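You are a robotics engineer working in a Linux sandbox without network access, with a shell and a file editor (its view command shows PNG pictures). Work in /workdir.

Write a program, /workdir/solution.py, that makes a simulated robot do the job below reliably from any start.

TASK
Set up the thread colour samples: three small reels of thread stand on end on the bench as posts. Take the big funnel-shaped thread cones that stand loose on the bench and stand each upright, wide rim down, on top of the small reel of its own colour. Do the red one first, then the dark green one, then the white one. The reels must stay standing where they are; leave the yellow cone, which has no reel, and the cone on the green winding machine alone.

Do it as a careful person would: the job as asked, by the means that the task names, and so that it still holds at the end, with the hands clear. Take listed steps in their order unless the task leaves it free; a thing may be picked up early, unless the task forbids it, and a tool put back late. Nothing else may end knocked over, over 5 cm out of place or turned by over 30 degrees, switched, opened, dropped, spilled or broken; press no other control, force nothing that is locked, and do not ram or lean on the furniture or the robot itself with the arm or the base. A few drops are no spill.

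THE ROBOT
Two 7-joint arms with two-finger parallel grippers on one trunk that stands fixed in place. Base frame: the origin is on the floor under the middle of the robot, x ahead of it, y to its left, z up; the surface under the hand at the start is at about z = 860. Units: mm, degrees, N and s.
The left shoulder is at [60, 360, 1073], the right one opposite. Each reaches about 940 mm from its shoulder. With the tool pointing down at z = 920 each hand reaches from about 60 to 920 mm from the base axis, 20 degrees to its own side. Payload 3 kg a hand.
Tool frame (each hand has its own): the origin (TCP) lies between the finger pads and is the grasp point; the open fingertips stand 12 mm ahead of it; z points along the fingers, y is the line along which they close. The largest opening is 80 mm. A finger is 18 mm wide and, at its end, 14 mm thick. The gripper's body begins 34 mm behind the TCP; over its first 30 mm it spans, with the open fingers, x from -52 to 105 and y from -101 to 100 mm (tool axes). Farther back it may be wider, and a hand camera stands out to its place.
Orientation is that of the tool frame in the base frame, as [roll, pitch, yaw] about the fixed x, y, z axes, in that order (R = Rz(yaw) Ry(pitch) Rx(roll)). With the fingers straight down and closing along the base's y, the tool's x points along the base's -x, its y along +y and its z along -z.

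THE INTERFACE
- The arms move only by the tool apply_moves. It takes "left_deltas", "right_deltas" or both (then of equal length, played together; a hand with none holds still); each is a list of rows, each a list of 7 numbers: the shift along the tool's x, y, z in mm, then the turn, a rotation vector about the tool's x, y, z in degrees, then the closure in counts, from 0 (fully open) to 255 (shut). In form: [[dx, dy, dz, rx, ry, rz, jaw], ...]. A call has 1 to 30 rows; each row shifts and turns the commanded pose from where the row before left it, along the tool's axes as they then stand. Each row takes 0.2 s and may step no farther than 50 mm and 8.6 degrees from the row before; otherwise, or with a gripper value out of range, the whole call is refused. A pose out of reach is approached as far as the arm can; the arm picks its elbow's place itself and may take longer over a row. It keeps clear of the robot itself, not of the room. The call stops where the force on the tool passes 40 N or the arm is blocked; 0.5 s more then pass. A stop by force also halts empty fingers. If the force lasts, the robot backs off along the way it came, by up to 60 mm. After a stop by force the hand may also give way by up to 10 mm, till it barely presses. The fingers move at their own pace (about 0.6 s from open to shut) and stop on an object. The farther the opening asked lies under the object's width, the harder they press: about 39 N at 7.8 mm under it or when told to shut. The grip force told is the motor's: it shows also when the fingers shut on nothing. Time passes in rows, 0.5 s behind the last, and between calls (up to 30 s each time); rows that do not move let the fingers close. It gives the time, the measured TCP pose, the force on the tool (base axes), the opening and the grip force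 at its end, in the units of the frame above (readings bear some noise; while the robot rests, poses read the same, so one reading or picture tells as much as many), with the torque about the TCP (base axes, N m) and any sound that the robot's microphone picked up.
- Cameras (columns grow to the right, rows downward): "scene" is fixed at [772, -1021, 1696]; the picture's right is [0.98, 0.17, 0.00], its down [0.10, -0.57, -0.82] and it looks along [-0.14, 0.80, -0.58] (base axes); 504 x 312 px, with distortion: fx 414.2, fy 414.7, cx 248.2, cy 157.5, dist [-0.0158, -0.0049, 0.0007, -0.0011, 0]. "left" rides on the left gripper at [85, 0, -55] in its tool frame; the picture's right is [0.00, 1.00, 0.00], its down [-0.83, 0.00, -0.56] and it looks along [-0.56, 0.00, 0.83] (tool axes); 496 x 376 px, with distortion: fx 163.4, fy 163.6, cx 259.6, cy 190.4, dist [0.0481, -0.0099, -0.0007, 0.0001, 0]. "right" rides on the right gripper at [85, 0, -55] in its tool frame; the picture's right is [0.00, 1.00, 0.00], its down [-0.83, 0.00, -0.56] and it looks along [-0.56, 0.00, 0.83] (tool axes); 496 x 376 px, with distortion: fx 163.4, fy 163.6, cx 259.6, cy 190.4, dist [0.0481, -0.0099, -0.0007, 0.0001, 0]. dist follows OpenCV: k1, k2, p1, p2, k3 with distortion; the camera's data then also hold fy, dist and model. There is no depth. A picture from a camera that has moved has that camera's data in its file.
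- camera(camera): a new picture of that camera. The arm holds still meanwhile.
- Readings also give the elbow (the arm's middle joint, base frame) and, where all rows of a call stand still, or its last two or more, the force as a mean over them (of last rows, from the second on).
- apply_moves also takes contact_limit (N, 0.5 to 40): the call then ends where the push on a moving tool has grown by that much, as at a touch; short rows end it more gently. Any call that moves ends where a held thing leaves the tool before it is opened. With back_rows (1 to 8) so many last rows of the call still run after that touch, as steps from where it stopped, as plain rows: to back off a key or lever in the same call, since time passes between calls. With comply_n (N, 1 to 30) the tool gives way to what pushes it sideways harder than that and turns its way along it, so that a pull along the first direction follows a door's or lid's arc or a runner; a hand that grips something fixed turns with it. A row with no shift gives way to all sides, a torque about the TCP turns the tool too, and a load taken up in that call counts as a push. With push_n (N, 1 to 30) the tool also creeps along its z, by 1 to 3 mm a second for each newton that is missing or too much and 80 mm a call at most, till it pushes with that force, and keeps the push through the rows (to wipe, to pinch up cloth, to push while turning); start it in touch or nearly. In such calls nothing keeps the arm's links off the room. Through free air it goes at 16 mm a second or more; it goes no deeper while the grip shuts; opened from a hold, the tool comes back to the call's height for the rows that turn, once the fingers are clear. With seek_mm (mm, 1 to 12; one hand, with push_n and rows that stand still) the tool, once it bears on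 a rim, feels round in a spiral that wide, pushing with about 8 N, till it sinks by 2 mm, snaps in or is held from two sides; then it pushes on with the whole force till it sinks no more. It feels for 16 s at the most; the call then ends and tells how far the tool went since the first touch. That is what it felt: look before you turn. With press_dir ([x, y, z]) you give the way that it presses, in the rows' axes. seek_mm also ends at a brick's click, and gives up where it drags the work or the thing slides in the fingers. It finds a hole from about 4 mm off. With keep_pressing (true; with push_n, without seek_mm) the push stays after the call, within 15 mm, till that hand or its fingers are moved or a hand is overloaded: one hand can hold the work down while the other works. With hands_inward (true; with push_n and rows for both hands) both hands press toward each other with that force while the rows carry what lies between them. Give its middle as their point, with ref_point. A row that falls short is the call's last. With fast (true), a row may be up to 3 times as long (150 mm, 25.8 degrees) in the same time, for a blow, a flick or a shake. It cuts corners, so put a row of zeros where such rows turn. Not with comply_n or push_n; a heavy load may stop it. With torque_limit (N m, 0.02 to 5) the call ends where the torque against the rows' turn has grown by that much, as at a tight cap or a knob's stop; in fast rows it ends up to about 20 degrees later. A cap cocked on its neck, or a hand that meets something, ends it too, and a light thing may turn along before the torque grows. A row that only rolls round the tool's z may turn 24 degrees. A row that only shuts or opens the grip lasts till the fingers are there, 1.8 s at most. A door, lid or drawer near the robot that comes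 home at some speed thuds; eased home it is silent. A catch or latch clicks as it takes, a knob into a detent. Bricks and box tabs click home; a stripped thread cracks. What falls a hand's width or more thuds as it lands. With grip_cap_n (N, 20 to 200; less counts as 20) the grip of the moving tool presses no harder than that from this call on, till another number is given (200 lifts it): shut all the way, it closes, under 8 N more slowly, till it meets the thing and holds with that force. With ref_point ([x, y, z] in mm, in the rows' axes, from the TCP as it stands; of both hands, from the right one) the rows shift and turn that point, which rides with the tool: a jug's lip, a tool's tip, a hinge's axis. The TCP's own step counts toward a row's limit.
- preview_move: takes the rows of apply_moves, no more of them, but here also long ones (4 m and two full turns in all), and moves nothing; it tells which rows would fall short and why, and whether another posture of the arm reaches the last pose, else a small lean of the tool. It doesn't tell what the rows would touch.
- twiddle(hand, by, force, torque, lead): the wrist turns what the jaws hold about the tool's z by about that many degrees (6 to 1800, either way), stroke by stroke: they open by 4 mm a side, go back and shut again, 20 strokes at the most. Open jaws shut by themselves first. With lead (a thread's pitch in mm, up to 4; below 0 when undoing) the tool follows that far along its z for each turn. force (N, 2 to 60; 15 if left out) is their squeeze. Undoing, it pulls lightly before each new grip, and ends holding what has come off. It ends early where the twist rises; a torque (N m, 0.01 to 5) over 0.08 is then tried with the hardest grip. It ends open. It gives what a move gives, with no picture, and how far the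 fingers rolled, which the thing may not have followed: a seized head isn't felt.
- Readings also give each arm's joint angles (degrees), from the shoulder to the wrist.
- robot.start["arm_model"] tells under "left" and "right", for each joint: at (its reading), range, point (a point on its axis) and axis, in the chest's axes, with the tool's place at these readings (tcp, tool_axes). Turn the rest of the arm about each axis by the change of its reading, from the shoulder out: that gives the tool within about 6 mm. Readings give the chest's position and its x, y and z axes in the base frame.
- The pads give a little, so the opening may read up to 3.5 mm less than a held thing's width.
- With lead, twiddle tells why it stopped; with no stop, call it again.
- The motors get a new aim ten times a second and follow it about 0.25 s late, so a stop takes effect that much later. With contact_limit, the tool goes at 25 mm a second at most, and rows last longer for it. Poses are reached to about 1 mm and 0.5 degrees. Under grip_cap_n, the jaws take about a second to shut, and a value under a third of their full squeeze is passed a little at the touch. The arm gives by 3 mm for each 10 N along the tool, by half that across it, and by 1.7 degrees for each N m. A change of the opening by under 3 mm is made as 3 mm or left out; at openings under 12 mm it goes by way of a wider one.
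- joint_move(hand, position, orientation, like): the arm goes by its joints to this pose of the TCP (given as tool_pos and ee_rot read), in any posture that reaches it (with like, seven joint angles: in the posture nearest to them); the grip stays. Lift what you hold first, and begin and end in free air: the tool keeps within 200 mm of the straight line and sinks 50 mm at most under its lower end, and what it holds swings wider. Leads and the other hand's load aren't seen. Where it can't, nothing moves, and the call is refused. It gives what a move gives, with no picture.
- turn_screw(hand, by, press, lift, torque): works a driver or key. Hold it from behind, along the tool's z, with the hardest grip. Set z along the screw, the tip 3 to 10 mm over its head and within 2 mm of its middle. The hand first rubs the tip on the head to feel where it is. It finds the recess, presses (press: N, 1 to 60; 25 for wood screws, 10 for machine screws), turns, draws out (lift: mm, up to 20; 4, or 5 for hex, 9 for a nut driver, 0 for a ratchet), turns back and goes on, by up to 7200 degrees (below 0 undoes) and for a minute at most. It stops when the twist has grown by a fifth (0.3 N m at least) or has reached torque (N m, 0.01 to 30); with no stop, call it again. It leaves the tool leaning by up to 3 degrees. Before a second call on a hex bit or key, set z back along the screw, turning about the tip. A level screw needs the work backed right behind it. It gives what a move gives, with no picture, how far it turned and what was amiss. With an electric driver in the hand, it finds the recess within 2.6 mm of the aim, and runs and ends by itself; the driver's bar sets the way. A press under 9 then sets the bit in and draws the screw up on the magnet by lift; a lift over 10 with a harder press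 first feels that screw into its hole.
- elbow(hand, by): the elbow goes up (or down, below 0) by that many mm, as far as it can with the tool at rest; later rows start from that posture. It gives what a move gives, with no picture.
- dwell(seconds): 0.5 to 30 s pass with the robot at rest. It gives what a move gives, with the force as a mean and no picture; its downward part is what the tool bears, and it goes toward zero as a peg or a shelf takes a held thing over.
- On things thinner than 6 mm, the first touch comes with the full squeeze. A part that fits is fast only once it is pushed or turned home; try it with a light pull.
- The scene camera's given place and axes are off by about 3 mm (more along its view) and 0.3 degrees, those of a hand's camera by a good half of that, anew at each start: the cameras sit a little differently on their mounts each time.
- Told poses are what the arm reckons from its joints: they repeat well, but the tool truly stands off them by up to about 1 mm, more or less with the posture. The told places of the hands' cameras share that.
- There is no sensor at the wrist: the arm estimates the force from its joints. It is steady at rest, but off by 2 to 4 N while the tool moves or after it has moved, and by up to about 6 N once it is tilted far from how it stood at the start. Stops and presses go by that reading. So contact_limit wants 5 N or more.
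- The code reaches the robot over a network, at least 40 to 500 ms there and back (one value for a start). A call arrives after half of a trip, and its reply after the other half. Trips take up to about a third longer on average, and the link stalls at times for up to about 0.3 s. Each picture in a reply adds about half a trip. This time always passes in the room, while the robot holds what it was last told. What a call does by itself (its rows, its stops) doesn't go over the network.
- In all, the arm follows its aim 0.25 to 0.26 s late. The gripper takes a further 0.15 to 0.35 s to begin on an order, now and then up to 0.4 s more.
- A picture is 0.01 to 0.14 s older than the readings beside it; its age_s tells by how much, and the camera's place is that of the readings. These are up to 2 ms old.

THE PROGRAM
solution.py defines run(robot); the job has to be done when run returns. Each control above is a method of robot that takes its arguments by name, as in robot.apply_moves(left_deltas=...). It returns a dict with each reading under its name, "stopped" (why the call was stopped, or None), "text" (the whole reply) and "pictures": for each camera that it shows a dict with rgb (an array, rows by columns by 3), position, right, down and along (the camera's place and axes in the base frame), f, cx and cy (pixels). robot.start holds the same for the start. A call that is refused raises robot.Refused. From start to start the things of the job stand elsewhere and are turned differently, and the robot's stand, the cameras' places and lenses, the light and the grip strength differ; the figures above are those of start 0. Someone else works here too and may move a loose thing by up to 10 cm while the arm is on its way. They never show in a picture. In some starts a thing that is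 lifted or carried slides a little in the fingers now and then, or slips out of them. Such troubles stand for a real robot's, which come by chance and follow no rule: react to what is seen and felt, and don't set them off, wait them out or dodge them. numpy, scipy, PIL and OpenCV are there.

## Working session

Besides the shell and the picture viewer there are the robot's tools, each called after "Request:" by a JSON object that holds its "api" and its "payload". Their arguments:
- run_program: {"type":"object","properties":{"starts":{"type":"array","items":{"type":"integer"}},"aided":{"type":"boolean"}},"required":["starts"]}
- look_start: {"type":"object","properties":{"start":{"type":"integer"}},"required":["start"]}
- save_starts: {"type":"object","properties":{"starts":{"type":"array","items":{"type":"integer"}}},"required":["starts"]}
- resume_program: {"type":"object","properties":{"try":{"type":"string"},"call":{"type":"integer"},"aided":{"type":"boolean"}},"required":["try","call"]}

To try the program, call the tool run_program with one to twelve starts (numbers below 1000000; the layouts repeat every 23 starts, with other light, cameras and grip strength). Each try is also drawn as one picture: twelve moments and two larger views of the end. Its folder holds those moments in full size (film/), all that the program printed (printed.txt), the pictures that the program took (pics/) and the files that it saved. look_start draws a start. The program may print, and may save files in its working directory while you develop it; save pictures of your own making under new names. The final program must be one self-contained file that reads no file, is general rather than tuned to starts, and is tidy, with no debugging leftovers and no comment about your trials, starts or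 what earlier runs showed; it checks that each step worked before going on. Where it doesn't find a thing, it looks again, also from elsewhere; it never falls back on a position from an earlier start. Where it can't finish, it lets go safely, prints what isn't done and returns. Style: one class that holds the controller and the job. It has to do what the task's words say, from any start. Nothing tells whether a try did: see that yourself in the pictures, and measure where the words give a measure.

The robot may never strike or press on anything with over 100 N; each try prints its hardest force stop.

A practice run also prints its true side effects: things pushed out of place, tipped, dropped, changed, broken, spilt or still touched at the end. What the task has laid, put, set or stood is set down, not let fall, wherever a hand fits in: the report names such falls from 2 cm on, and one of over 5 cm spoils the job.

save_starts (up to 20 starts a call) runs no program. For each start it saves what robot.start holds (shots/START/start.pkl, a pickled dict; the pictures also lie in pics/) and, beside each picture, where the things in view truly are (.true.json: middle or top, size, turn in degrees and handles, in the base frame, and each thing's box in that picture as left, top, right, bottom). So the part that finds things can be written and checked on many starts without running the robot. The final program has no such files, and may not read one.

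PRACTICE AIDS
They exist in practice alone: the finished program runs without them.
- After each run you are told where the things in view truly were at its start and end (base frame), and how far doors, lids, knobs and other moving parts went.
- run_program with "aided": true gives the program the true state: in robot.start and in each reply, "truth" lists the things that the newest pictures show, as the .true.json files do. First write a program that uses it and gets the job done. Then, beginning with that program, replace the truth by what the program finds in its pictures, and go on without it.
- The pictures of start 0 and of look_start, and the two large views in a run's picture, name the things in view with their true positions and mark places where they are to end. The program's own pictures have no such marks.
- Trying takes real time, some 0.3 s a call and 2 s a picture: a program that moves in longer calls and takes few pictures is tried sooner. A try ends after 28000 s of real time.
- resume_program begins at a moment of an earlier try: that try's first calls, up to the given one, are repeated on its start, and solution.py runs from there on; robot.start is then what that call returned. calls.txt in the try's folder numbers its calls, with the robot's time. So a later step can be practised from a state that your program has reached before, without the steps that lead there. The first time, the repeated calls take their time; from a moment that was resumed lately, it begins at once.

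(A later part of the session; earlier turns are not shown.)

Request:
{"api": "run_program", "payload": {"starts": [1012,1013,1014,1015,1016,1017,1018,1019,1020,1021,1022,1023]}}

```text
start 1012: the program ran to its end; ended at 108 s after 82 calls; force stops 0; side effects: none; picture: runs/017_start1012/film.png
truly, at the start (base frame, mm): thread cone middle [674.0, 51.0, 917.0], turned -128.0 degrees; reel of thread middle [855.0, -7.0, 890.0], turned 132.0 degrees; thread cone middle [562.0, -148.0, 917.0], turned 1.0 degrees; reel of thread middle [842.0, -106.0, 890.0], turned 20.0 degrees; thread cone middle [541.0, 91.0, 917.0], turned 81.0 degrees; reel of thread middle [872.0, -235.0, 890.0], turned -166.0 degrees; coated screen middle [750.0, 320.0, 871.0], turned -90.0 degrees; bare screen middle [750.0, -450.0, 871.0], turned -90.0 degrees
truly, at the end (base frame, mm): thread cone middle [853.0, -7.0, 977.0], turned -123.0 degrees; reel of thread middle [855.0, -7.0, 890.0], turned 132.0 degrees; thread cone middle [839.0, -105.0, 977.0], turned 4.0 degrees; reel of thread middle [842.0, -106.0, 890.0], turned 20.0 degrees; thread cone middle [873.0, -232.0, 977.0], turned 75.0 degrees; reel of thread middle [872.0, -235.0, 890.0], turned -166.0 degrees; coated screen middle [750.0, 320.0, 871.0], turned -90.0 degrees; bare screen middle [750.0, -450.0, 871.0], turned -90.0 degrees
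truly, parts that move: exposure unit power switch slides from 0 (shut) to 16 (open) mm: -0 at the start, -0 to -0 on the way, -0 at the end
STOP 46.7 stopped in row 6 (right hand): the held thing left the tool; the commanded pose 
The green cone: the cone slipped out of the fingers.
All three cones stand on their reels.
cpu 13.1 clock 107.6

start 1013: the program ran to its end; ended at 151 s after 101 calls; force stops 0; side effects: none; picture: runs/017_start1013/film.png
truly, at the start (base frame, mm): thread cone middle [733.0, -40.0, 917.0], turned 21.0 degrees; reel of thread middle [833.0, 71.0, 890.0], turned 37.0 degrees; thread cone middle [649.0, -211.0, 917.0], turned -173.0 degrees; reel of thread middle [851.0, -82.0, 890.0], turned -90.0 degrees; thread cone middle [549.0, 40.0, 917.0], turned -69.0 degrees; reel of thread middle [839.0, -248.0, 890.0], turned 102.0 degrees; coated screen middle [750.0, 320.0, 871.0], turned -90.0 degrees; bare screen middle [750.0, -450.0, 871.0], turned -90.0 degrees
truly, at the end (base frame, mm): thread cone middle [836.0, 72.0, 977.0], turned 15.0 degrees; reel of thread middle [833.0, 71.0, 890.0], turned 36.0 degrees; thread cone middle [852.0, -82.0, 977.0], turned -55.0 degrees; reel of thread middle [851.0, -82.0, 890.0], turned -90.0 degrees; thread cone middle [894.0, -302.0, 977.0], turned -82.0 degrees; reel of thread middle [892.0, -303.0, 890.0], turned -129.0 degrees; coated screen middle [750.0, 320.0, 871.0], turned -90.0 degrees; bare screen middle [750.0, -450.0, 871.0], turned -90.0 degrees
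truly, parts that move: exposure unit power switch slides from 0 (shut) to 16 (open) mm: -0 at the start, -0 to -0 on the way, -0 at the end
STOP 55.0 stopped in row 4 (right hand): the held thing left the tool; the commanded pose 
The green cone: the cone slipped out of the fingers.
P 58s g LYING r [ 70  48   3 180]
STOP 111.6 stopped in row 9 (right hand): the held thing left the tool; the commanded pose 
The white cone: the cone slipped out of the fingers.
All three cones stand on their reels.
cpu 19.5 clock 149.7

start 1014: the program ran to its end; ended at 127 s after 87 calls; force stops 0; side effects: none; picture: runs/017_start1014/film.png
truly, at the start (base frame, mm): thread cone middle [918.0, -27.0, 917.0], turned -168.0 degrees; reel of thread middle [896.0, 148.0, 890.0], turned -52.0 degrees; thread cone middle [687.0, -182.0, 917.0], turned -78.0 degrees; reel of thread middle [834.0, 23.0, 890.0], turned 70.0 degrees; thread cone middle [652.0, -34.0, 917.0], turned 110.0 degrees; reel of thread middle [877.0, -121.0, 890.0], turned 95.0 degrees; coated screen middle [800.0, 370.0, 871.0], turned -90.0 degrees; bare screen middle [800.0, -400.0, 871.0], turned -90.0 degrees
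truly, at the end (base frame, mm): thread cone middle [896.0, 146.0, 977.0], turned -177.0 degrees; reel of thread middle [896.0, 148.0, 890.0], turned -52.0 degrees; thread cone middle [833.0, 19.0, 977.0], turned -80.0 degrees; reel of thread middle [834.0, 23.0, 890.0], turned 70.0 degrees; thread cone middle [881.0, -122.0, 977.0], turned 109.0 degrees; reel of thread middle [877.0, -121.0, 890.0], turned 95.0 degrees; coated screen middle [800.0, 370.0, 871.0], turned -90.0 degrees; bare screen middle [800.0, -400.0, 871.0], turned -90.0 degrees
P 3s r r [50] via [780. 170.] up
All three cones stand on their reels.
cpu 14.3 clock 126.3

start 1015: the program ran to its end; ended at 120 s after 76 calls; force stops 0; side effects: none; picture: runs/017_start1015/film.png
truly, at the start (base frame, mm): thread cone middle [631.0, -43.0, 917.0], turned 175.0 degrees; reel of thread middle [800.0, 158.0, 890.0], turned 66.0 degrees; thread cone middle [618.0, -182.0, 917.0], turned 11.0 degrees; reel of thread middle [727.0, 133.0, 890.0], turned 126.0 degrees; thread cone middle [539.0, 73.0, 917.0], turned -74.0 degrees; reel of thread middle [714.0, -125.0, 890.0], turned 168.0 degrees; coated screen middle [750.0, 370.0, 871.0], turned -90.0 degrees; bare screen middle [750.0, -400.0, 871.0], turned -90.0 degrees; thread cone middle [855.0, 50.0, 917.0], turned 180.0 degrees
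truly, at the end (base frame, mm): thread cone middle [800.0, 155.0, 977.0], turned 177.0 degrees; reel of thread middle [800.0, 158.0, 890.0], turned 66.0 degrees; thread cone middle [723.0, 131.0, 977.0], turned 50.0 degrees; reel of thread middle [727.0, 133.0, 890.0], turned 126.0 degrees; thread cone middle [716.0, -126.0, 977.0], turned -76.0 degrees; reel of thread middle [714.0, -125.0, 890.0], turned 168.0 degrees; thread cone middle [855.0, 50.0, 917.0], turned 180.0 degrees; coated screen middle [750.0, 370.0, 871.0], turned -90.0 degrees; bare screen middle [750.0, -400.0, 871.0], turned -90.0 degrees
truly, parts that move: exposure unit power switch slides from 0 (shut) to 16 (open) mm: -0 at the start, -0 to -0 on the way, -0 at the end
All three cones stand on their reels.
cpu 12.1 clock 119.6

start 1016: the program ran to its end; ended at 105 s after 73 calls; force stops 0; side effects: none; picture: runs/017_start1016/film.png
truly, at the start (base frame, mm): thread cone middle [649.0, -62.0, 917.0], turned -20.0 degrees; reel of thread middle [715.0, 88.0, 890.0], turned 100.0 degrees; thread cone middle [540.0, -187.0, 917.0], turned 83.0 degrees; reel of thread middle [881.0, -60.0, 890.0], turned 147.0 degrees; thread cone middle [560.0, 93.0, 917.0], turned -117.0 degrees; reel of thread middle [774.0, -172.0, 890.0], turned 52.0 degrees; coated screen middle [750.0, 320.0, 871.0], turned -90.0 degrees
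truly, at the end (base frame, mm): thread cone middle [714.0, 87.0, 977.0], turned -24.0 degrees; reel of thread middle [715.0, 88.0, 890.0], turned 100.0 degrees; thread cone middle [880.0, -61.0, 977.0], turned 83.0 degrees; reel of thread middle [881.0, -60.0, 890.0], turned 147.0 degrees; thread cone middle [775.0, -171.0, 977.0], turned -124.0 degrees; reel of thread middle [774.0, -172.0, 890.0], turned 52.0 degrees; coated screen middle [750.0, 320.0, 871.0], turned -90.0 degrees; bare screen middle [750.0, -450.0, 871.0], turned -90.0 degrees
truly, parts that move: exposure unit power switch slides from 0 (shut) to 16 (open) mm: -0 at the start, -0 to -0 on the way, -0 at the end
All three cones stand on their reels.
cpu 10.9 clock 104.1

start 1017: the program ran to its end; ended at 113 s after 70 calls; force stops 0; side effects: none; picture: runs/017_start1017/film.png
truly, at the start (base frame, mm): thread cone middle [620.0, -53.0, 917.0], turned 19.0 degrees; reel of thread middle [850.0, 144.0, 890.0], turned 34.0 degrees; thread cone middle [675.0, -177.0, 917.0], turned -129.0 degrees; reel of thread middle [729.0, 2.0, 890.0], turned -91.0 degrees; thread cone middle [625.0, 71.0, 917.0], turned 10.0 degrees; reel of thread middle [864.0, -44.0, 890.0], turned -15.0 degrees; bare screen middle [750.0, -400.0, 871.0], turned -90.0 degrees; coated screen middle [750.0, 370.0, 871.0], turned -90.0 degrees
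truly, at the end (base frame, mm): thread cone middle [855.0, 144.0, 977.0], turned 20.0 degrees; reel of thread middle [850.0, 144.0, 890.0], turned 34.0 degrees; thread cone middle [733.0, 3.0, 977.0], turned -128.0 degrees; reel of thread middle [729.0, 2.0, 890.0], turned -91.0 degrees; thread cone middle [866.0, -43.0, 977.0], turned -6.0 degrees; reel of thread middle [864.0, -44.0, 890.0], turned -15.0 degrees; coated screen middle [750.0, 370.0, 871.0], turned -90.0 degrees; bare screen middle [750.0, -400.0, 871.0], turned -90.0 degrees; thread cone middle [926.0, 50.0, 917.0], turned 180.0 degrees
truly, parts that move: exposure unit power switch slides from 0 (shut) to 16 (open) mm: -0 at the start, -0 to -0 on the way, -0 at the end
All three cones stand on their reels.
cpu 10.5 clock 111.4

start 1018: the program ran to its end; ended at 128 s after 87 calls; force stops 0; side effects: none; picture: runs/017_start1018/film.png
truly, at the start (base frame, mm): thread cone middle [594.0, -52.0, 917.0], turned -17.0 degrees; reel of thread middle [835.0, 59.0, 890.0], turned -153.0 degrees; thread cone middle [772.0, -190.0, 917.0], turned 37.0 degrees; reel of thread middle [719.0, -16.0, 890.0], turned -7.0 degrees; thread cone middle [781.0, 158.0, 917.0], turned 164.0 degrees; reel of thread middle [842.0, -83.0, 890.0], turned 41.0 degrees; coated screen middle [750.0, 370.0, 871.0], turned -90.0 degrees; bare screen middle [750.0, -400.0, 871.0], turned -90.0 degrees
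truly, at the end (base frame, mm): thread cone middle [835.0, 59.0, 977.0], turned -13.0 degrees; reel of thread middle [835.0, 59.0, 890.0], turned -153.0 degrees; thread cone middle [719.0, -16.0, 977.0], turned 36.0 degrees; reel of thread middle [719.0, -16.0, 890.0], turned -7.0 degrees; thread cone middle [844.0, -81.0, 977.0], turned 165.0 degrees; reel of thread middle [842.0, -83.0, 890.0], turned 41.0 degrees; coated screen middle [750.0, 370.0, 871.0], turned -90.0 degrees; bare screen middle [750.0, -400.0, 871.0], turned -90.0 degrees
The green cone: the cone slid too far in the fingers.
All three cones stand on their reels.
cpu 15.2 clock 127.7

start 1019: the program ran to its end; ended at 178 s after 132 calls; force stops 0; side effects: none; picture: runs/017_start1019/film.png
truly, at the start (base frame, mm): thread cone middle [630.0, -70.0, 917.0], turned 172.0 degrees; reel of thread middle [676.0, 104.0, 890.0], turned 2.0 degrees; thread cone middle [656.0, 29.0, 917.0], turned 175.0 degrees; reel of thread middle [912.0, -76.0, 890.0], turned -60.0 degrees; thread cone middle [576.0, 180.0, 917.0], turned 180.0 degrees; reel of thread middle [814.0, -115.0, 890.0], turned -108.0 degrees; coated screen middle [800.0, 420.0, 871.0], turned -90.0 degrees
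truly, at the end (base frame, mm): thread cone middle [676.0, 97.0, 977.0], turned 125.0 degrees; reel of thread middle [676.0, 104.0, 890.0], turned 2.0 degrees; thread cone middle [910.0, -77.0, 977.0], turned 143.0 degrees; reel of thread middle [912.0, -76.0, 890.0], turned -60.0 degrees; thread cone middle [814.0, -112.0, 977.0], turned -172.0 degrees; reel of thread middle [814.0, -115.0, 890.0], turned -108.0 degrees; thread cone middle [886.0, 100.0, 917.0], turned 180.0 degrees; bare screen middle [800.0, -350.0, 871.0], turned -90.0 degrees; coated screen middle [800.0, 420.0, 871.0], turned -90.0 degrees
STOP 27.5 stopped in row 4 (right hand): the held thing left the tool; the commanded pose 
The red cone: the cone slipped out of the fingers.
The red cone: the cone slid too far in the fingers.
The white cone: the cone slid too far in the fingers.
All three cones stand on their reels.
cpu 21.8 clock 177.7

start 1020: the program ran to its end; ended at 123 s after 71 calls; force stops 0; side effects: none; picture: runs/017_start1020/film.png
truly, at the start (base frame, mm): thread cone middle [545.0, 81.0, 917.0], turned -11.0 degrees; reel of thread middle [894.0, 150.0, 890.0], turned -144.0 degrees; thread cone middle [863.0, -32.0, 917.0], turned -30.0 degrees; reel of thread middle [764.0, 13.0, 890.0], turned 145.0 degrees; thread cone middle [587.0, -19.0, 917.0], turned 2.0 degrees; reel of thread middle [877.0, -150.0, 890.0], turned 95.0 degrees; bare screen middle [750.0, -350.0, 871.0], turned -90.0 degrees; coated screen middle [750.0, 420.0, 871.0], turned -90.0 degrees
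truly, at the end (base frame, mm): thread cone middle [895.0, 151.0, 977.0], turned 0.0 degrees; reel of thread middle [894.0, 150.0, 890.0], turned -144.0 degrees; thread cone middle [764.0, 12.0, 977.0], turned -40.0 degrees; reel of thread middle [764.0, 13.0, 890.0], turned 145.0 degrees; thread cone middle [878.0, -149.0, 977.0], turned 4.0 degrees; reel of thread middle [877.0, -150.0, 890.0], turned 95.0 degrees; bare screen middle [750.0, -350.0, 871.0], turned -90.0 degrees; coated screen middle [750.0, 420.0, 871.0], turned -90.0 degrees
All three cones stand on their reels.
cpu 11.0 clock 121.0

start 1021: the program ran to its end; ended at 171 s after 104 calls; force stops 0; side effects: none; picture: runs/017_start1021/film.png
truly, at the start (base frame, mm): thread cone middle [847.0, -157.0, 917.0], turned 138.0 degrees; reel of thread middle [922.0, 50.0, 890.0], turned 173.0 degrees; thread cone middle [600.0, -96.0, 917.0], turned -78.0 degrees; reel of thread middle [804.0, 6.0, 890.0], turned -20.0 degrees; thread cone middle [592.0, 130.0, 917.0], turned 22.0 degrees; reel of thread middle [896.0, -45.0, 890.0], turned -149.0 degrees; coated screen middle [800.0, 370.0, 871.0], turned -90.0 degrees; bare screen middle [800.0, -400.0, 871.0], turned -90.0 degrees
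truly, at the end (base frame, mm): thread cone middle [925.0, 53.0, 977.0], turned -178.0 degrees; reel of thread middle [922.0, 50.0, 890.0], turned 173.0 degrees; thread cone middle [805.0, 5.0, 977.0], turned -79.0 degrees; reel of thread middle [804.0, 6.0, 890.0], turned -20.0 degrees; thread cone middle [897.0, -44.0, 977.0], turned 22.0 degrees; reel of thread middle [896.0, -45.0, 890.0], turned -149.0 degrees; coated screen middle [800.0, 370.0, 871.0], turned -90.0 degrees; bare screen middle [800.0, -400.0, 871.0], turned -90.0 degrees
truly, parts that move: exposure unit power switch slides from 0 (shut) to 16 (open) mm: -0 at the start, -0 to -0 on the way, -0 at the end
P 4s r r [20] via [ 800. -150.] up
The white cone: the cone slid too far in the fingers.
All three cones stand on their reels.
cpu 17.5 clock 169.4

start 1022: the program ran to its end; ended at 110 s after 71 calls; force stops 0; side effects: none; picture: runs/017_start1022/film.png
truly, at the start (base frame, mm): thread cone middle [724.0, -105.0, 917.0], turned 30.0 degrees; reel of thread middle [889.0, -94.0, 890.0], turned 27.0 degrees; thread cone middle [560.0, -147.0, 917.0], turned 106.0 degrees; reel of thread middle [642.0, -111.0, 890.0], turned -4.0 degrees; thread cone middle [607.0, 64.0, 917.0], turned 126.0 degrees; reel of thread middle [816.0, -180.0, 890.0], turned 177.0 degrees; thread cone middle [868.0, 0.0, 917.0], turned 180.0 degrees; coated screen middle [750.0, 320.0, 871.0], turned -90.0 degrees; bare screen middle [750.0, -450.0, 871.0], turned -90.0 degrees
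truly, at the end (base frame, mm): thread cone middle [890.0, -97.0, 977.0], turned 34.0 degrees; reel of thread middle [889.0, -94.0, 890.0], turned 27.0 degrees; thread cone middle [641.0, -113.0, 977.0], turned 106.0 degrees; reel of thread middle [642.0, -111.0, 890.0], turned -4.0 degrees; thread cone middle [819.0, -180.0, 977.0], turned 121.0 degrees; reel of thread middle [816.0, -180.0, 890.0], turned 177.0 degrees; coated screen middle [750.0, 320.0, 871.0], turned -90.0 degrees; thread cone middle [868.0, 0.0, 917.0], turned 180.0 degrees; bare screen middle [750.0, -450.0, 871.0], turned -90.0 degrees
truly, parts that move: exposure unit power switch slides from 0 (shut) to 16 (open) mm: -0 at the start, -0 to -0 on the way, -0 at the end
All three cones stand on their reels.
cpu 10.5 clock 108.3

start 1023: the program ran to its end; ended at 103 s after 68 calls; force stops 0; side effects: none; picture: runs/017_start1023/film.png
truly, at the start (base frame, mm): thread cone middle [723.0, 158.0, 917.0], turned 145.0 degrees; reel of thread middle [654.0, 71.0, 890.0], turned -135.0 degrees; thread cone middle [647.0, -164.0, 917.0], turned 54.0 degrees; reel of thread middle [648.0, -27.0, 890.0], turned -1.0 degrees; thread cone middle [567.0, 98.0, 917.0], turned -126.0 degrees; reel of thread middle [791.0, -146.0, 890.0], turned -152.0 degrees; coated screen middle [750.0, 370.0, 871.0], turned -90.0 degrees; bare screen middle [750.0, -400.0, 871.0], turned -90.0 degrees
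truly, at the end (base frame, mm): thread cone middle [654.0, 71.0, 977.0], turned 142.0 degrees; reel of thread middle [654.0, 71.0, 890.0], turned -135.0 degrees; thread cone middle [648.0, -26.0, 977.0], turned 71.0 degrees; reel of thread middle [648.0, -27.0, 890.0], turned -1.0 degrees; thread cone middle [791.0, -146.0, 977.0], turned -128.0 degrees; reel of thread middle [791.0, -146.0, 890.0], turned -152.0 degrees; coated screen middle [750.0, 370.0, 871.0], turned -90.0 degrees; thread cone middle [883.0, 50.0, 917.0], turned 180.0 degrees; bare screen middle [750.0, -400.0, 871.0], turned -90.0 degrees
truly, parts that move: exposure unit power switch slides from 0 (shut) to 16 (open) mm: -0 at the start, -0 to -0 on the way, -0 at the end
All three cones stand on their reels.
cpu 10.4 clock 101.9
```

```bash
cd /workdir && f() { sed 's/ F\[[^]]*\]//; s/stopped in row/st/; s/ (left hand)//; s/ (right hand)//; s/ q\[[^]]*\]//' | cut -c1-175; }; grep -n "rw\[\|slipped\|PLAN" runs/017_start1013/trace.txt | sed 's/\(LOOK[0-9]* [lrs/]*\).*\(rw\[[^ ]* [^ ]*\).*/\1 \2/' | cut -c1-60 | tr '\n' ';' ; echo; echo; awk '/slid too far/{c++} c==1' runs/017_start1019/trace.txt | f | sed -n 1,26p
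```

```text
3:LOOK0 l/r/s rw[842,-250,860] 0.93/2.9;4:PLAN P 4s r l [20] -30.662993124510642 0.11881995000000023;7:LOOK1 l rw[842,-251,860] 0.90/1.0;16:LOOK3 l/s rw[841,-251,860] 0.80/1.0;20:LOOK4 l rw[841,-251,860] 0.79/1.0;23:LOOK5 l rw[841,-252,860] 0.91/1.0;24:PLAN P 35s g r [20] 13.898058250228528 0.1164117820000001;27:LOOK6 r rw[840,-250,860] 0.99/1.0;30:LOOK7 r rw[840,-249,860] 0.98/1.0;35:>>> The green cone: the cone slipped out of the fingers.;38:LOOK8 l/r/s rw[890,-303,860] -0.15/2.2;39:PLAN P 58s g LYING r [ 70  48   3 180] -94.00622707667186;48:LOOK12 r/s rw[890,-303,860] 0.93/0.8;52:LOOK13 r/s rw[892,-303,860] 0.85/1.2;56:LOOK14 r rw[892,-302,860] 0.87/0.9;59:LOOK15 r rw[892,-302,860] 0.89/0.8;60:PLAN P 94s w r [20] 39.281051243929305 0.1199971390000005;69:>>> The white cone: the cone slipped out of the fingers.;72:LOOK18 l/r/s rw[892,-303,860] 0.88/2.2;73:PLAN P 115s w r [27] 30.35789445605568 0.1120466740000019;75:LOOK19 r rw[891,-302,860] 0.94/1.0;84:LOOK21 r/s rw[891,-303,860] 0.87/1.5;94:LOOK24 l/r/s rw[891,-303,860] 0.85/1.7;

>>> The red cone: the cone slid too far in the fingers.
LOOK11 l/r/s 0.3s cr[761,151,860] 0.98/2.8 cg[652,26,860] 0.98/2.0 cy[886,98,860] 0.94/2.5 cw[578,180,860] 0.93/2.0 rr[675,104,860] 0.96/0.8 rg[911,-78,860] 0.88/2.5 rw[811,-1
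PLAN P 64s r l [20] -16.619318949218815 0.11616196399999978
    68.0 l rows  8 [761.1, 150.0, 1006.1] [-179.7, 20.0, 163.4] w79.4 
LOOK12 l 0.2s cr[761,150,860] 1.00/1.0 cg~0.94/0.3 cy[885,98,860] 0.92/0.8 rr~0.97/0.4 rg~0.74/1.0 rw[811,-118,860] 0.88/1.0 
    69.1 l rows  1 [760.9, 150.1, 993.3] [179.8, 20.3, 163.1] w79.4 
    71.8 l rows 10 [761.3, 149.9, 947.4] [-179.7, 20.0, 163.8] w79.4 
LOOK13 l 0.1s cr[759,150,860] 0.99/1.0 rr[673,101,860] 0.97/0.7 rg~0.04/0.6 rw[811,-118,860] 0.77/1.0 MISSING [('reel', 'green')]
LOOK14 l/r/s 0.5s cr[759,150,860] 0.93/3.0 cg[653,26,860] 0.99/1.0 cy[885,98,860] 0.94/1.5 cw[578,180,860] 0.94/1.8 rr[672,101,860] 0.98/0.7 rg~0.64/2.0 rw[811,-118,860] 0.84/
    73.8 l rows  1 [759.2, 150.7, 947.8] [179.6, 19.8, 163.0] w79.4 
    75.9 l rows  1 [758.8, 149.7, 948.1] [179.6, 19.8, 163.1] w44.0 
    77.0 l rows  2 [758.9, 149.7, 962.7] [179.6, 19.8, 163.1] w44.0 
    79.9 l rows  5 [752.1, 150.9, 963.5] [-179.9, 20.1, 138.2] w44.0 
    82.3 l rows  5 [728.8, 135.3, 1043.7] [179.8, 19.7, 126.8] w35.1 
    84.4 l rows  1 [728.9, 135.4, 1047.8] [179.8, 19.7, 126.8] w35.1 
    86.4 l rows  7 [672.8, 101.2, 1062.9] [-179.9, 19.6, 127.0] w35.1 
LOOK15 l/s 0.2s cr[674,102,945]t1 HELD 0.94/1.9 cg[653,27,860] 0.89/1.8 cy[885,98,860] 0.95/1.5 cw[578,180,860] 0.90/1.0 rr[673,102,860] 0.89/1.4 rg[911,-78,860] 0.95/0.9 rw[8
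    88.2 l rows  3 [672.3, 102.8, 1047.4] [-178.5, 20.2, 127.4] w35.1 
    90.4 l rows 16 [672.0, 102.1, 1040.2] [-178.7, 20.2, 127.3] w35.1 st 8: the force on the tool changed by as much as w
    91.8 l rows 12 [672.1, 102.2, 1040.2] [-178.7, 20.3, 127.3] w35.1 st 4: the force on the tool changed by as much as w
LOOK16 l 0.1s cr[672,101,922]t0 HELD 0.96/1.0 cg[653,26,860] 0.89/1.0 cy[886,99,860] 0.96/1.0 rr~0.99/0.2 rg~0.87/0.3 
    93.3 l rows  1 [672.1, 102.2, 1040.1] [-178.7, 20.3, 127.3] w79.7 
    94.9 l rows  5 [671.8, 103.0, 1097.9] [-178.7, 20.2, 127.3] w79.7 
LOOK17 l 0.1s cr[672,97,920] 0.96/1.0 cg[653,27,860] 0.95/1.0 cy[886,99,860] 0.96/1.0 rr~0.82/0.1 rg[911,-78,860] 0.84/1.0 rw[811,-118,860] 0.93/1.0 
PLAN P 95s g r [39] 63.097465250995626 0.11198462399999976
    98.3 l rows 10 [558.9, 399.6, 1200.2] [179.9, 15.1, 135.1] w79.7 
```

```bash
cd /workdir; cat mk.sh; wc -l src/*.py; awk 'length>120{print FILENAME": "FNR": "length}' src/p*.py
```

```text
#!/bin/bash
cd /workdir
cat src/p0_head.py src/p1_geom.py src/p2_arm.py src/p3_see.py src/p4_job.py > core.py
if [ "$1" = final ]; then cp core.py solution.py; else cat core.py src/dev.py ${2:+src/$2} > solution.py; fi
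python3 -m py_compile solution.py
   92 src/dev.py
   42 src/exp1.py
   27 src/exp2.py
   14 src/exp3.py
   21 src/exp4.py
   63 src/kin.py
   62 src/p0_head.py
   78 src/p1_geom.py
  168 src/p2_arm.py
  330 src/p3_see.py
  675 src/p4_job.py
 1572 total
```

```bash
cd /workdir; cat src/p0_head.py src/p1_geom.py
```

```text
"""Stand the red, dark green and white thread cones on the reels of their own colour.

Cones and reels are found by fitting their known shapes to the pictures. Grasps and paths are
chosen with a model of the arms, and every step is checked by sight, grip width or force.
Units: mm, degrees (radians in rotation vectors), N.
"""
from types import SimpleNamespace as Record

import cv2
import numpy as np
from scipy.spatial.distance import cdist
from scipy.spatial.transform import Rotation

ORDER = ("red", "green", "white")
SIDE = {"left": 1, "right": -1}
UP = np.array([0.0, 0.0, 1.0])

# The room: the bench's height, the stretch of it that is searched, the wall and its cupboard.
BENCH = 860.0
AREA_X, AREA_Y = (420, 1160), (-480, 420)
WORK_AREA = ((540, -230), (900, 170))  # corners of the stretch where a cone may be put down
CELL = 10  # grid of the bench's map
CLUTTER_HEIGHT, CLUTTER_X = 24.0, 570.0  # of the screens and trays, and where they begin
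WALL_X = 1120.0
CUPBOARD_X, CUPBOARD_Z = 870.0, 1380.0

# Rings (height, radius) of the three convex parts of each shape; the middle one is the thread.
SHAPES = {
    "cone": (((0, 33), (2, 33), (6, 31)), ((6, 31), (97, 20.5), (106, 12)), ((106, 11), (114, 11))),
    "reel": (((0, 20), (4.5, 20)), ((4.5, 17), (56, 17)), ((56, 20), (60, 20))),
}
CONE_HEIGHT, REEL_HEIGHT = 114.0, 60.0

# How a cone may rest, as the height of its foot's middle and the angle of its axis from upright.
STANDING, LYING = (0, 0), (32, 97.8)
PROPPED = ((54, 109), (32, 78), (27, 55), (13, 22))
BLEED = 0.7  # pixels by which a colour may reach over its border

# Grasps: the fingers' lean against the cone's axis, their height on it, how far they stay short
# of it, and the hand's roll. The first are for standing cones; fallen ones may need the others.
GRASPS = np.array(
    [(tilt, 88, 0, 0) for tilt in (0, 12, 20, 27, 33, 39, 45, 50, 55, 60)]
    + [(*grasp, roll) for roll in (0, 180) for grasp in
       ((72, 88, 3), (85, 88, 3), (98, 88, 6), (85, 64, 3), (90, 42, 6), (100, 24, 4), (115, 22, 7), (130, 16, 8))]
    + [(52, 88, 3, 0), (62, 88, 3, 0), (98, 64, 3, 0), (115, 72, 8, 0), (115, 56, 8, 0), (112, 42, 4, 0),
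       (95, 16, 8, 0), (70, 48, 3, 180), (75, 16, 8, 180), (145, 16, 8, 180)], float)
PLAIN_GRASPS = 10
HEADINGS = np.array([0] + [sign * angle for angle in (6, 12, 20, 30, 40, 52, 65, 80, 95, 110, 130, 150, 170)
                           for sign in (1, -1)])
CARRY, HOVER = 15.0, 24.0  # heights of a held cone over the bench and over its reel
MOST_SLIDE = 12.0  # a cone that has slid farther in the fingers is taken anew
ELBOW_ROOM = 100.0  # a cone that is nearer than this may be in the way of the hand
LEVER = 80.0  # the length that a turn of the hand by one radian adds to a path
WIDEST = 80.0  # opening of the fingers
OPEN, SHUT = 0, 255
CAMERAS = ("left", "right", "scene")

# Poses of the left hand (place, heading, tilt); those of the right hand are their mirror images.
PARK = ((560, 400, 1200), -45, 15)
LOOKOUTS = (((600, 165, 1170), -15, 10), ((730, 170, 1150), -25, 5), ((540, 190, 1130), -40, 15),
            ((700, 300, 1170), -70, 15), ((640, 330, 1220), 0, 0))


# ---------------------------------------------------------------------------------- geometry

def length(vectors):
    return np.linalg.norm(vectors, axis=-1)


def unit(vectors):
    return vectors / np.maximum(length(vectors), 1e-9)[..., None]


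def turn(rotvec):
    """Rotation matrices of rotation vectors, in any batch shape."""
    rotvec = np.asarray(rotvec, float)
    return Rotation.from_rotvec(rotvec.reshape(-1, 3)).as_matrix().reshape(*rotvec.shape, 3)


def turn_between(first, second):
    """Rotation vectors, in base axes, that take the frames `first` to the frames `second`."""
    change = second @ np.swapaxes(first, -1, -2)
    return Rotation.from_matrix(change.reshape(-1, 3, 3)).as_rotvec().reshape(change.shape[:-1])


def tipping(axis, target):
    """The smallest rotation that takes the direction `axis` to the direction `target`."""
    normal = np.cross(axis, target)
    return turn(unit(normal) * np.arctan2(length(normal), axis @ target))


def heading_of(direction):
    return np.degrees(np.arctan2(direction[..., 1], direction[..., 0]))


def tool_frame(heading, tilt):
    """Tool axes with the fingers leaning by `tilt` from straight down toward `heading`."""
    yaw = turn(np.multiply.outer(np.radians(heading), UP))
    pitch = turn(np.multiply.outer(np.radians(tilt), [0, -1, 0]))
    return yaw @ pitch @ np.diag([-1.0, 1.0, -1.0])


def thing(kind, colour, base, axis=UP):
    """A cone or a reel: the middle of its foot, the way to its top, and its place's covariance."""
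    return Record(kind=kind, colour=colour, base=np.array(base, float), axis=np.array(axis, float),
                  spread=9 * np.eye(3))


def moved(body, base, axis=UP):
    return thing(body.kind, body.colour, base, axis)


def middle(body):
    return body.base + body.axis * SHAPES[body.kind][2][-1][0] / 2


def upright(body):
    return body.axis[2] > np.cos(np.radians(25))


def raised(body):
    """Whether a thing stands on top of a reel."""
    return upright(body) and body.base[2] > BENCH + REEL_HEIGHT / 2


def resting(spots, headings, rest):
    """Feet and axes of cones that rest over these spots with their tops toward these headings."""
    height, angle = rest[0], np.radians(rest[1])
    axes = turn(np.multiply.outer(np.radians(headings), UP)) @ [np.sin(angle), 0, np.cos(angle)]
    return (spots - CONE_HEIGHT / 2 * axes) * [1, 1, 0] + (BENCH + height) * UP, axes


def grip_height(opening):
    """The height on a cone at which the shut fingers are so far apart."""
    return min(120, (69.5 - opening) / 0.285)


def thread_radius(kind, height):
    return np.interp(height, *np.transpose(SHAPES[kind][1]))
```

```bash
cd /workdir; cat src/p2_arm.py
```

```text
# --------------------------------------------------------------------------------- arm model

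def load_arm(start, hand):
    """An arm's joints in the base frame."""
    model = {name: np.array(values, float) for name, values in start["arm_model"][hand].items()}
    chest, axes = np.array(start["chest position"]), np.array(start["chest axes"])
    return Record(side=SIDE[hand], at=model["at"], low=model["range"][:, 0], high=model["range"][:, 1],
                  points=chest + model["point"] @ axes, axes=unit(model["axis"] @ axes),
                  tcp=chest + model["tcp"] @ axes,
                  frame=Rotation.from_matrix((model["tool_axes"] @ axes).T).as_matrix())


def forward(arm, angles):
    """Tool places and frames, joint points and joint axes for a batch of joint angles."""
    rotation, shift = np.tile(np.eye(3), (len(angles), 1, 1)), np.zeros((len(angles), 3))
    steps = turn(np.radians(angles - arm.at)[..., None] * arm.axes)
    points, axes = [], []
    for joint, (point, axis) in enumerate(zip(arm.points, arm.axes)):
        points.append(rotation @ point + shift)
        axes.append(rotation @ axis)
        rotation = rotation @ steps[:, joint]
        shift = points[-1] - rotation @ point
    return rotation @ arm.tcp + shift, rotation @ arm.frame, np.stack(points, 1), np.stack(axes, 1)


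def follow(arm, angles, places, frames, rounds):
    """Joint angles that reach the poses with the least joint motion, as the arm itself does."""
    for _ in range(rounds):
        tcp, frame, points, axes = forward(arm, angles)
        error = np.hstack([(places - tcp) / 300, turn_between(frame, frames)])
        slopes = np.concatenate([np.cross(axes, tcp[:, None] - points) / 300, axes], 2)
        gram = np.swapaxes(slopes, 1, 2) @ slopes + 1e-3 * np.eye(6)
        step = np.degrees(slopes @ np.linalg.solve(gram, error[..., None]))[..., 0]
        angles = angles + step / np.maximum(1, np.abs(step).max(axis=1, keepdims=True) / 20)
    return angles


def postures(arm, places, frames):
    """Elbow-up joint angles for poses, with the hand rolled the way that its last joint allows."""
    def wrapped(roll):
        centre = (arm.low[6] + arm.high[6]) / 2
        return (roll - centre + 180) % 360 - 180 + centre

    reach = places - arm.points[0]
    angles = np.tile([0.0, 25, 0, 85, 0, 50, 0], (len(places), 1))
    angles[:, 0] = np.degrees(np.arctan2(reach[:, 1], reach[:, 0])) * arm.axes[0, 2]
    _, frame, _, axes = forward(arm, angles)
    angles[:, 6] = np.degrees((turn_between(frame, frames) * axes[:, 6]).sum(axis=1))
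    angles = follow(arm, angles, places, frames, 16)
    angles[:, 6] = wrapped(angles[:, 6])
    return angles


def hand_balls(opening=WIDEST):
    """Balls (x, y, z, radius) for the fingers, the gripper, its camera and the wrist, at each opening."""
    balls = [(0, side * y, z, radius) for side in (-1, 1) for y, z, radius in ((7, 3, 11), (9, -11, 12), (13, -25, 15))]
    balls += [(0, y, -53, 22) for y in range(-80, 81, 20)] + [(0, y, -78, 33) for y in range(-70, 71, 35)]
    balls += [(-41, 0, -48, 19), (-41, 0, -68, 19), (97, 0, -67, 20), (75, 0, -76, 12), (55, 0, -85, 12)]
    balls += [(0, -62, -120, 36), (0, 62, -120, 36), (0, 0, -130, 48), (0, 0, -180, 52), (0, 0, -240, 55)]
    spread = np.zeros((len(balls), 4))
    spread[:6, 1] = np.repeat([-0.5, 0.5], 3)
    return balls + np.multiply.outer(opening, spread)


def least_opening(cone, grasp):
    """The opening that grasps need; round a fallen cone the fingers may have to keep close to it."""
    width = 2 * thread_radius("cone", grasp[..., 1] - 9)
    return np.where(upright(cone), WIDEST, width + 11)


def grasp_pose(cone, grasp, heading):
    """Tool places and frames for grasps on a cone, at headings round its axis."""
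    tilt, height, short, roll = np.moveaxis(grasp, -1, 0)
    rolling = turn(np.multiply.outer(np.radians(roll), UP))
    frame = tipping(UP, cone.axis) @ tool_frame(heading, tilt) @ rolling
    return cone.base + height[..., None] * cone.axis - short[..., None] * frame[..., 2], frame


def headroom(places, frames):
    """How far the open hand has to rise to clear the cone between its fingers, and any beside it."""
    balls = hand_balls()
    lowest = places[..., 2] + (frames[..., 2, :] @ balls[:, :3].T - balls[:, 3]).min(axis=-1)
    return np.maximum(58, BENCH + CONE_HEIGHT + 12 - lowest)


def cone_balls(cone):
    angles = np.arange(8) * np.pi / 4
    rim = np.column_stack([23 * np.cos(angles), 23 * np.sin(angles), np.full((8, 2), 10.0)])
    balls = np.vstack([rim, [(0, 0, 30, 30), (0, 0, 60, 26), (0, 0, 92, 22)]])
    return np.column_stack([cone.base + balls[:, :3] @ tipping(UP, cone.axis).T, balls[:, 3]])


def robot_balls(arm, angles, tool_balls):
    """Balls for the whole arm and what rides with its tool, for a batch of joint angles."""
    tcp, frame, points, axes = forward(arm, angles)
    shoulder, elbow, wrist = points[:, 0], points[:, 3], points[:, 5]
    back, inward = arm.side * axes[:, 4], -arm.side * axes[:, 5]
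    links = [(wrist + behind * back + aside * inward, radius) for behind, aside, radius in
             ((0, 0, 56), (0, 75, 52), (70, 85, 42), (140, 65, 42), (200, 25, 52), (260, 0, 60), (330, 0, 62))]
    links += [((wrist + points[:, 6]) / 2, 55), (elbow + 50 * axes[:, 3], 65), (elbow - 50 * axes[:, 3], 65)]
    links += [(shoulder + share * (points[:, 2] - shoulder), 80) for share in (0, 0.3, 0.6, 0.85)]
    balls = np.tile([(0.0, 0, 0, radius) for _, radius in links], (len(angles), 1, 1))
    balls[..., :3] = np.stack([centre for centre, _ in links], 1)
    riding = tool_balls + np.zeros((len(angles), 1, 1))
    riding[..., :3] = tcp[:, None] + riding[..., :3] @ np.swapaxes(frame, 1, 2)
    return np.concatenate([riding, balls], 1)


def height_over_bench(balls):
    return (balls[..., 2] - balls[..., 3]).min(axis=-1) - BENCH


def corner_gap(first, second):
    """Distance from a convex corner, given the distances beyond each of its two faces."""
    return np.where(np.minimum(first, second) > 0, np.hypot(first, second), np.maximum(first, second))


def gaps(balls, body):
    """Free distance from each ball to a thing; an upright thing counts as reaching to the bench."""
    offsets = balls[..., :3] - body.base
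    height = offsets @ body.axis
    top, radii = (CONE_HEIGHT, (33, 18)) if body.kind == "cone" else (REEL_HEIGHT, (20, 20))
    aside = length(offsets - height[..., None] * body.axis) - np.interp(height, (0, top), radii)
    beyond = height - top if upright(body) else np.maximum(height - top, -height)
    return corner_gap(aside, beyond) - balls[..., 3]


def room_at(room, points):
    """The values of the bench's map under a table of points."""
    return sample(room, (points[..., :2] - (AREA_X[0], AREA_Y[0])) / CELL)


def clearance(balls, things, room, other_arm=()):
    """The least free distance of each set of balls. That to flat things, well known, counts more."""
    x, z, radius = balls[..., 0], balls[..., 2], balls[..., 3]
    flat = corner_gap(room_at(room, balls), z - BENCH - CLUTTER_HEIGHT)
    free = np.minimum(3 * (z - radius - BENCH), np.where(x > CLUTTER_X, 2 * (flat - radius), np.inf))
    free = np.minimum(free, corner_gap(CUPBOARD_X - x, CUPBOARD_Z - z) - radius)
    for body in things:
        free = np.minimum(free, gaps(balls, body))
    if len(other_arm):
        apart = (cdist(balls[..., :3].reshape(-1, 3), other_arm[:, :3]) - other_arm[:, 3]).min(axis=1)
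        free = np.minimum(free, apart.reshape(free.shape) - radius - 25)
    return free.min(axis=-1)


def spare_travel(arm, angles):
    return np.minimum(angles - arm.low, arm.high - angles).min(axis=1)


def leeway(arm, angles):
    """Degrees by which each posture keeps off the joints' ends and off a stretched elbow."""
    return np.minimum(spare_travel(arm, angles) - 4, angles[:, 3] - 31)


def strain(arm, angles, places, frames, least=0):
    """How awkward each posture is; infinite where it misses its pose or the least leeway."""
    tcp, frame, _, _ = forward(arm, angles)
    cost = (np.maximum(0, 52 - angles[:, 3]) / 10) ** 2 + (np.maximum(0, 20 - spare_travel(arm, angles)) / 8) ** 2
    cost += (angles[:, 4] / 70) ** 2 + (angles[:, 2] / 70) ** 2
    reached = (length(tcp - places) < 2) & (length(turn_between(frame, frames)) < 0.02)
    return np.where(reached & (leeway(arm, angles) > least), cost, np.inf)


def crowding(free, least=2):
    """The cost of coming so near to things; infinite under the least clearance."""
    return np.where(free > least, (np.maximum(0, 36 - free) / 9) ** 2 + np.maximum(0, 7 - free) ** 2, np.inf)
```

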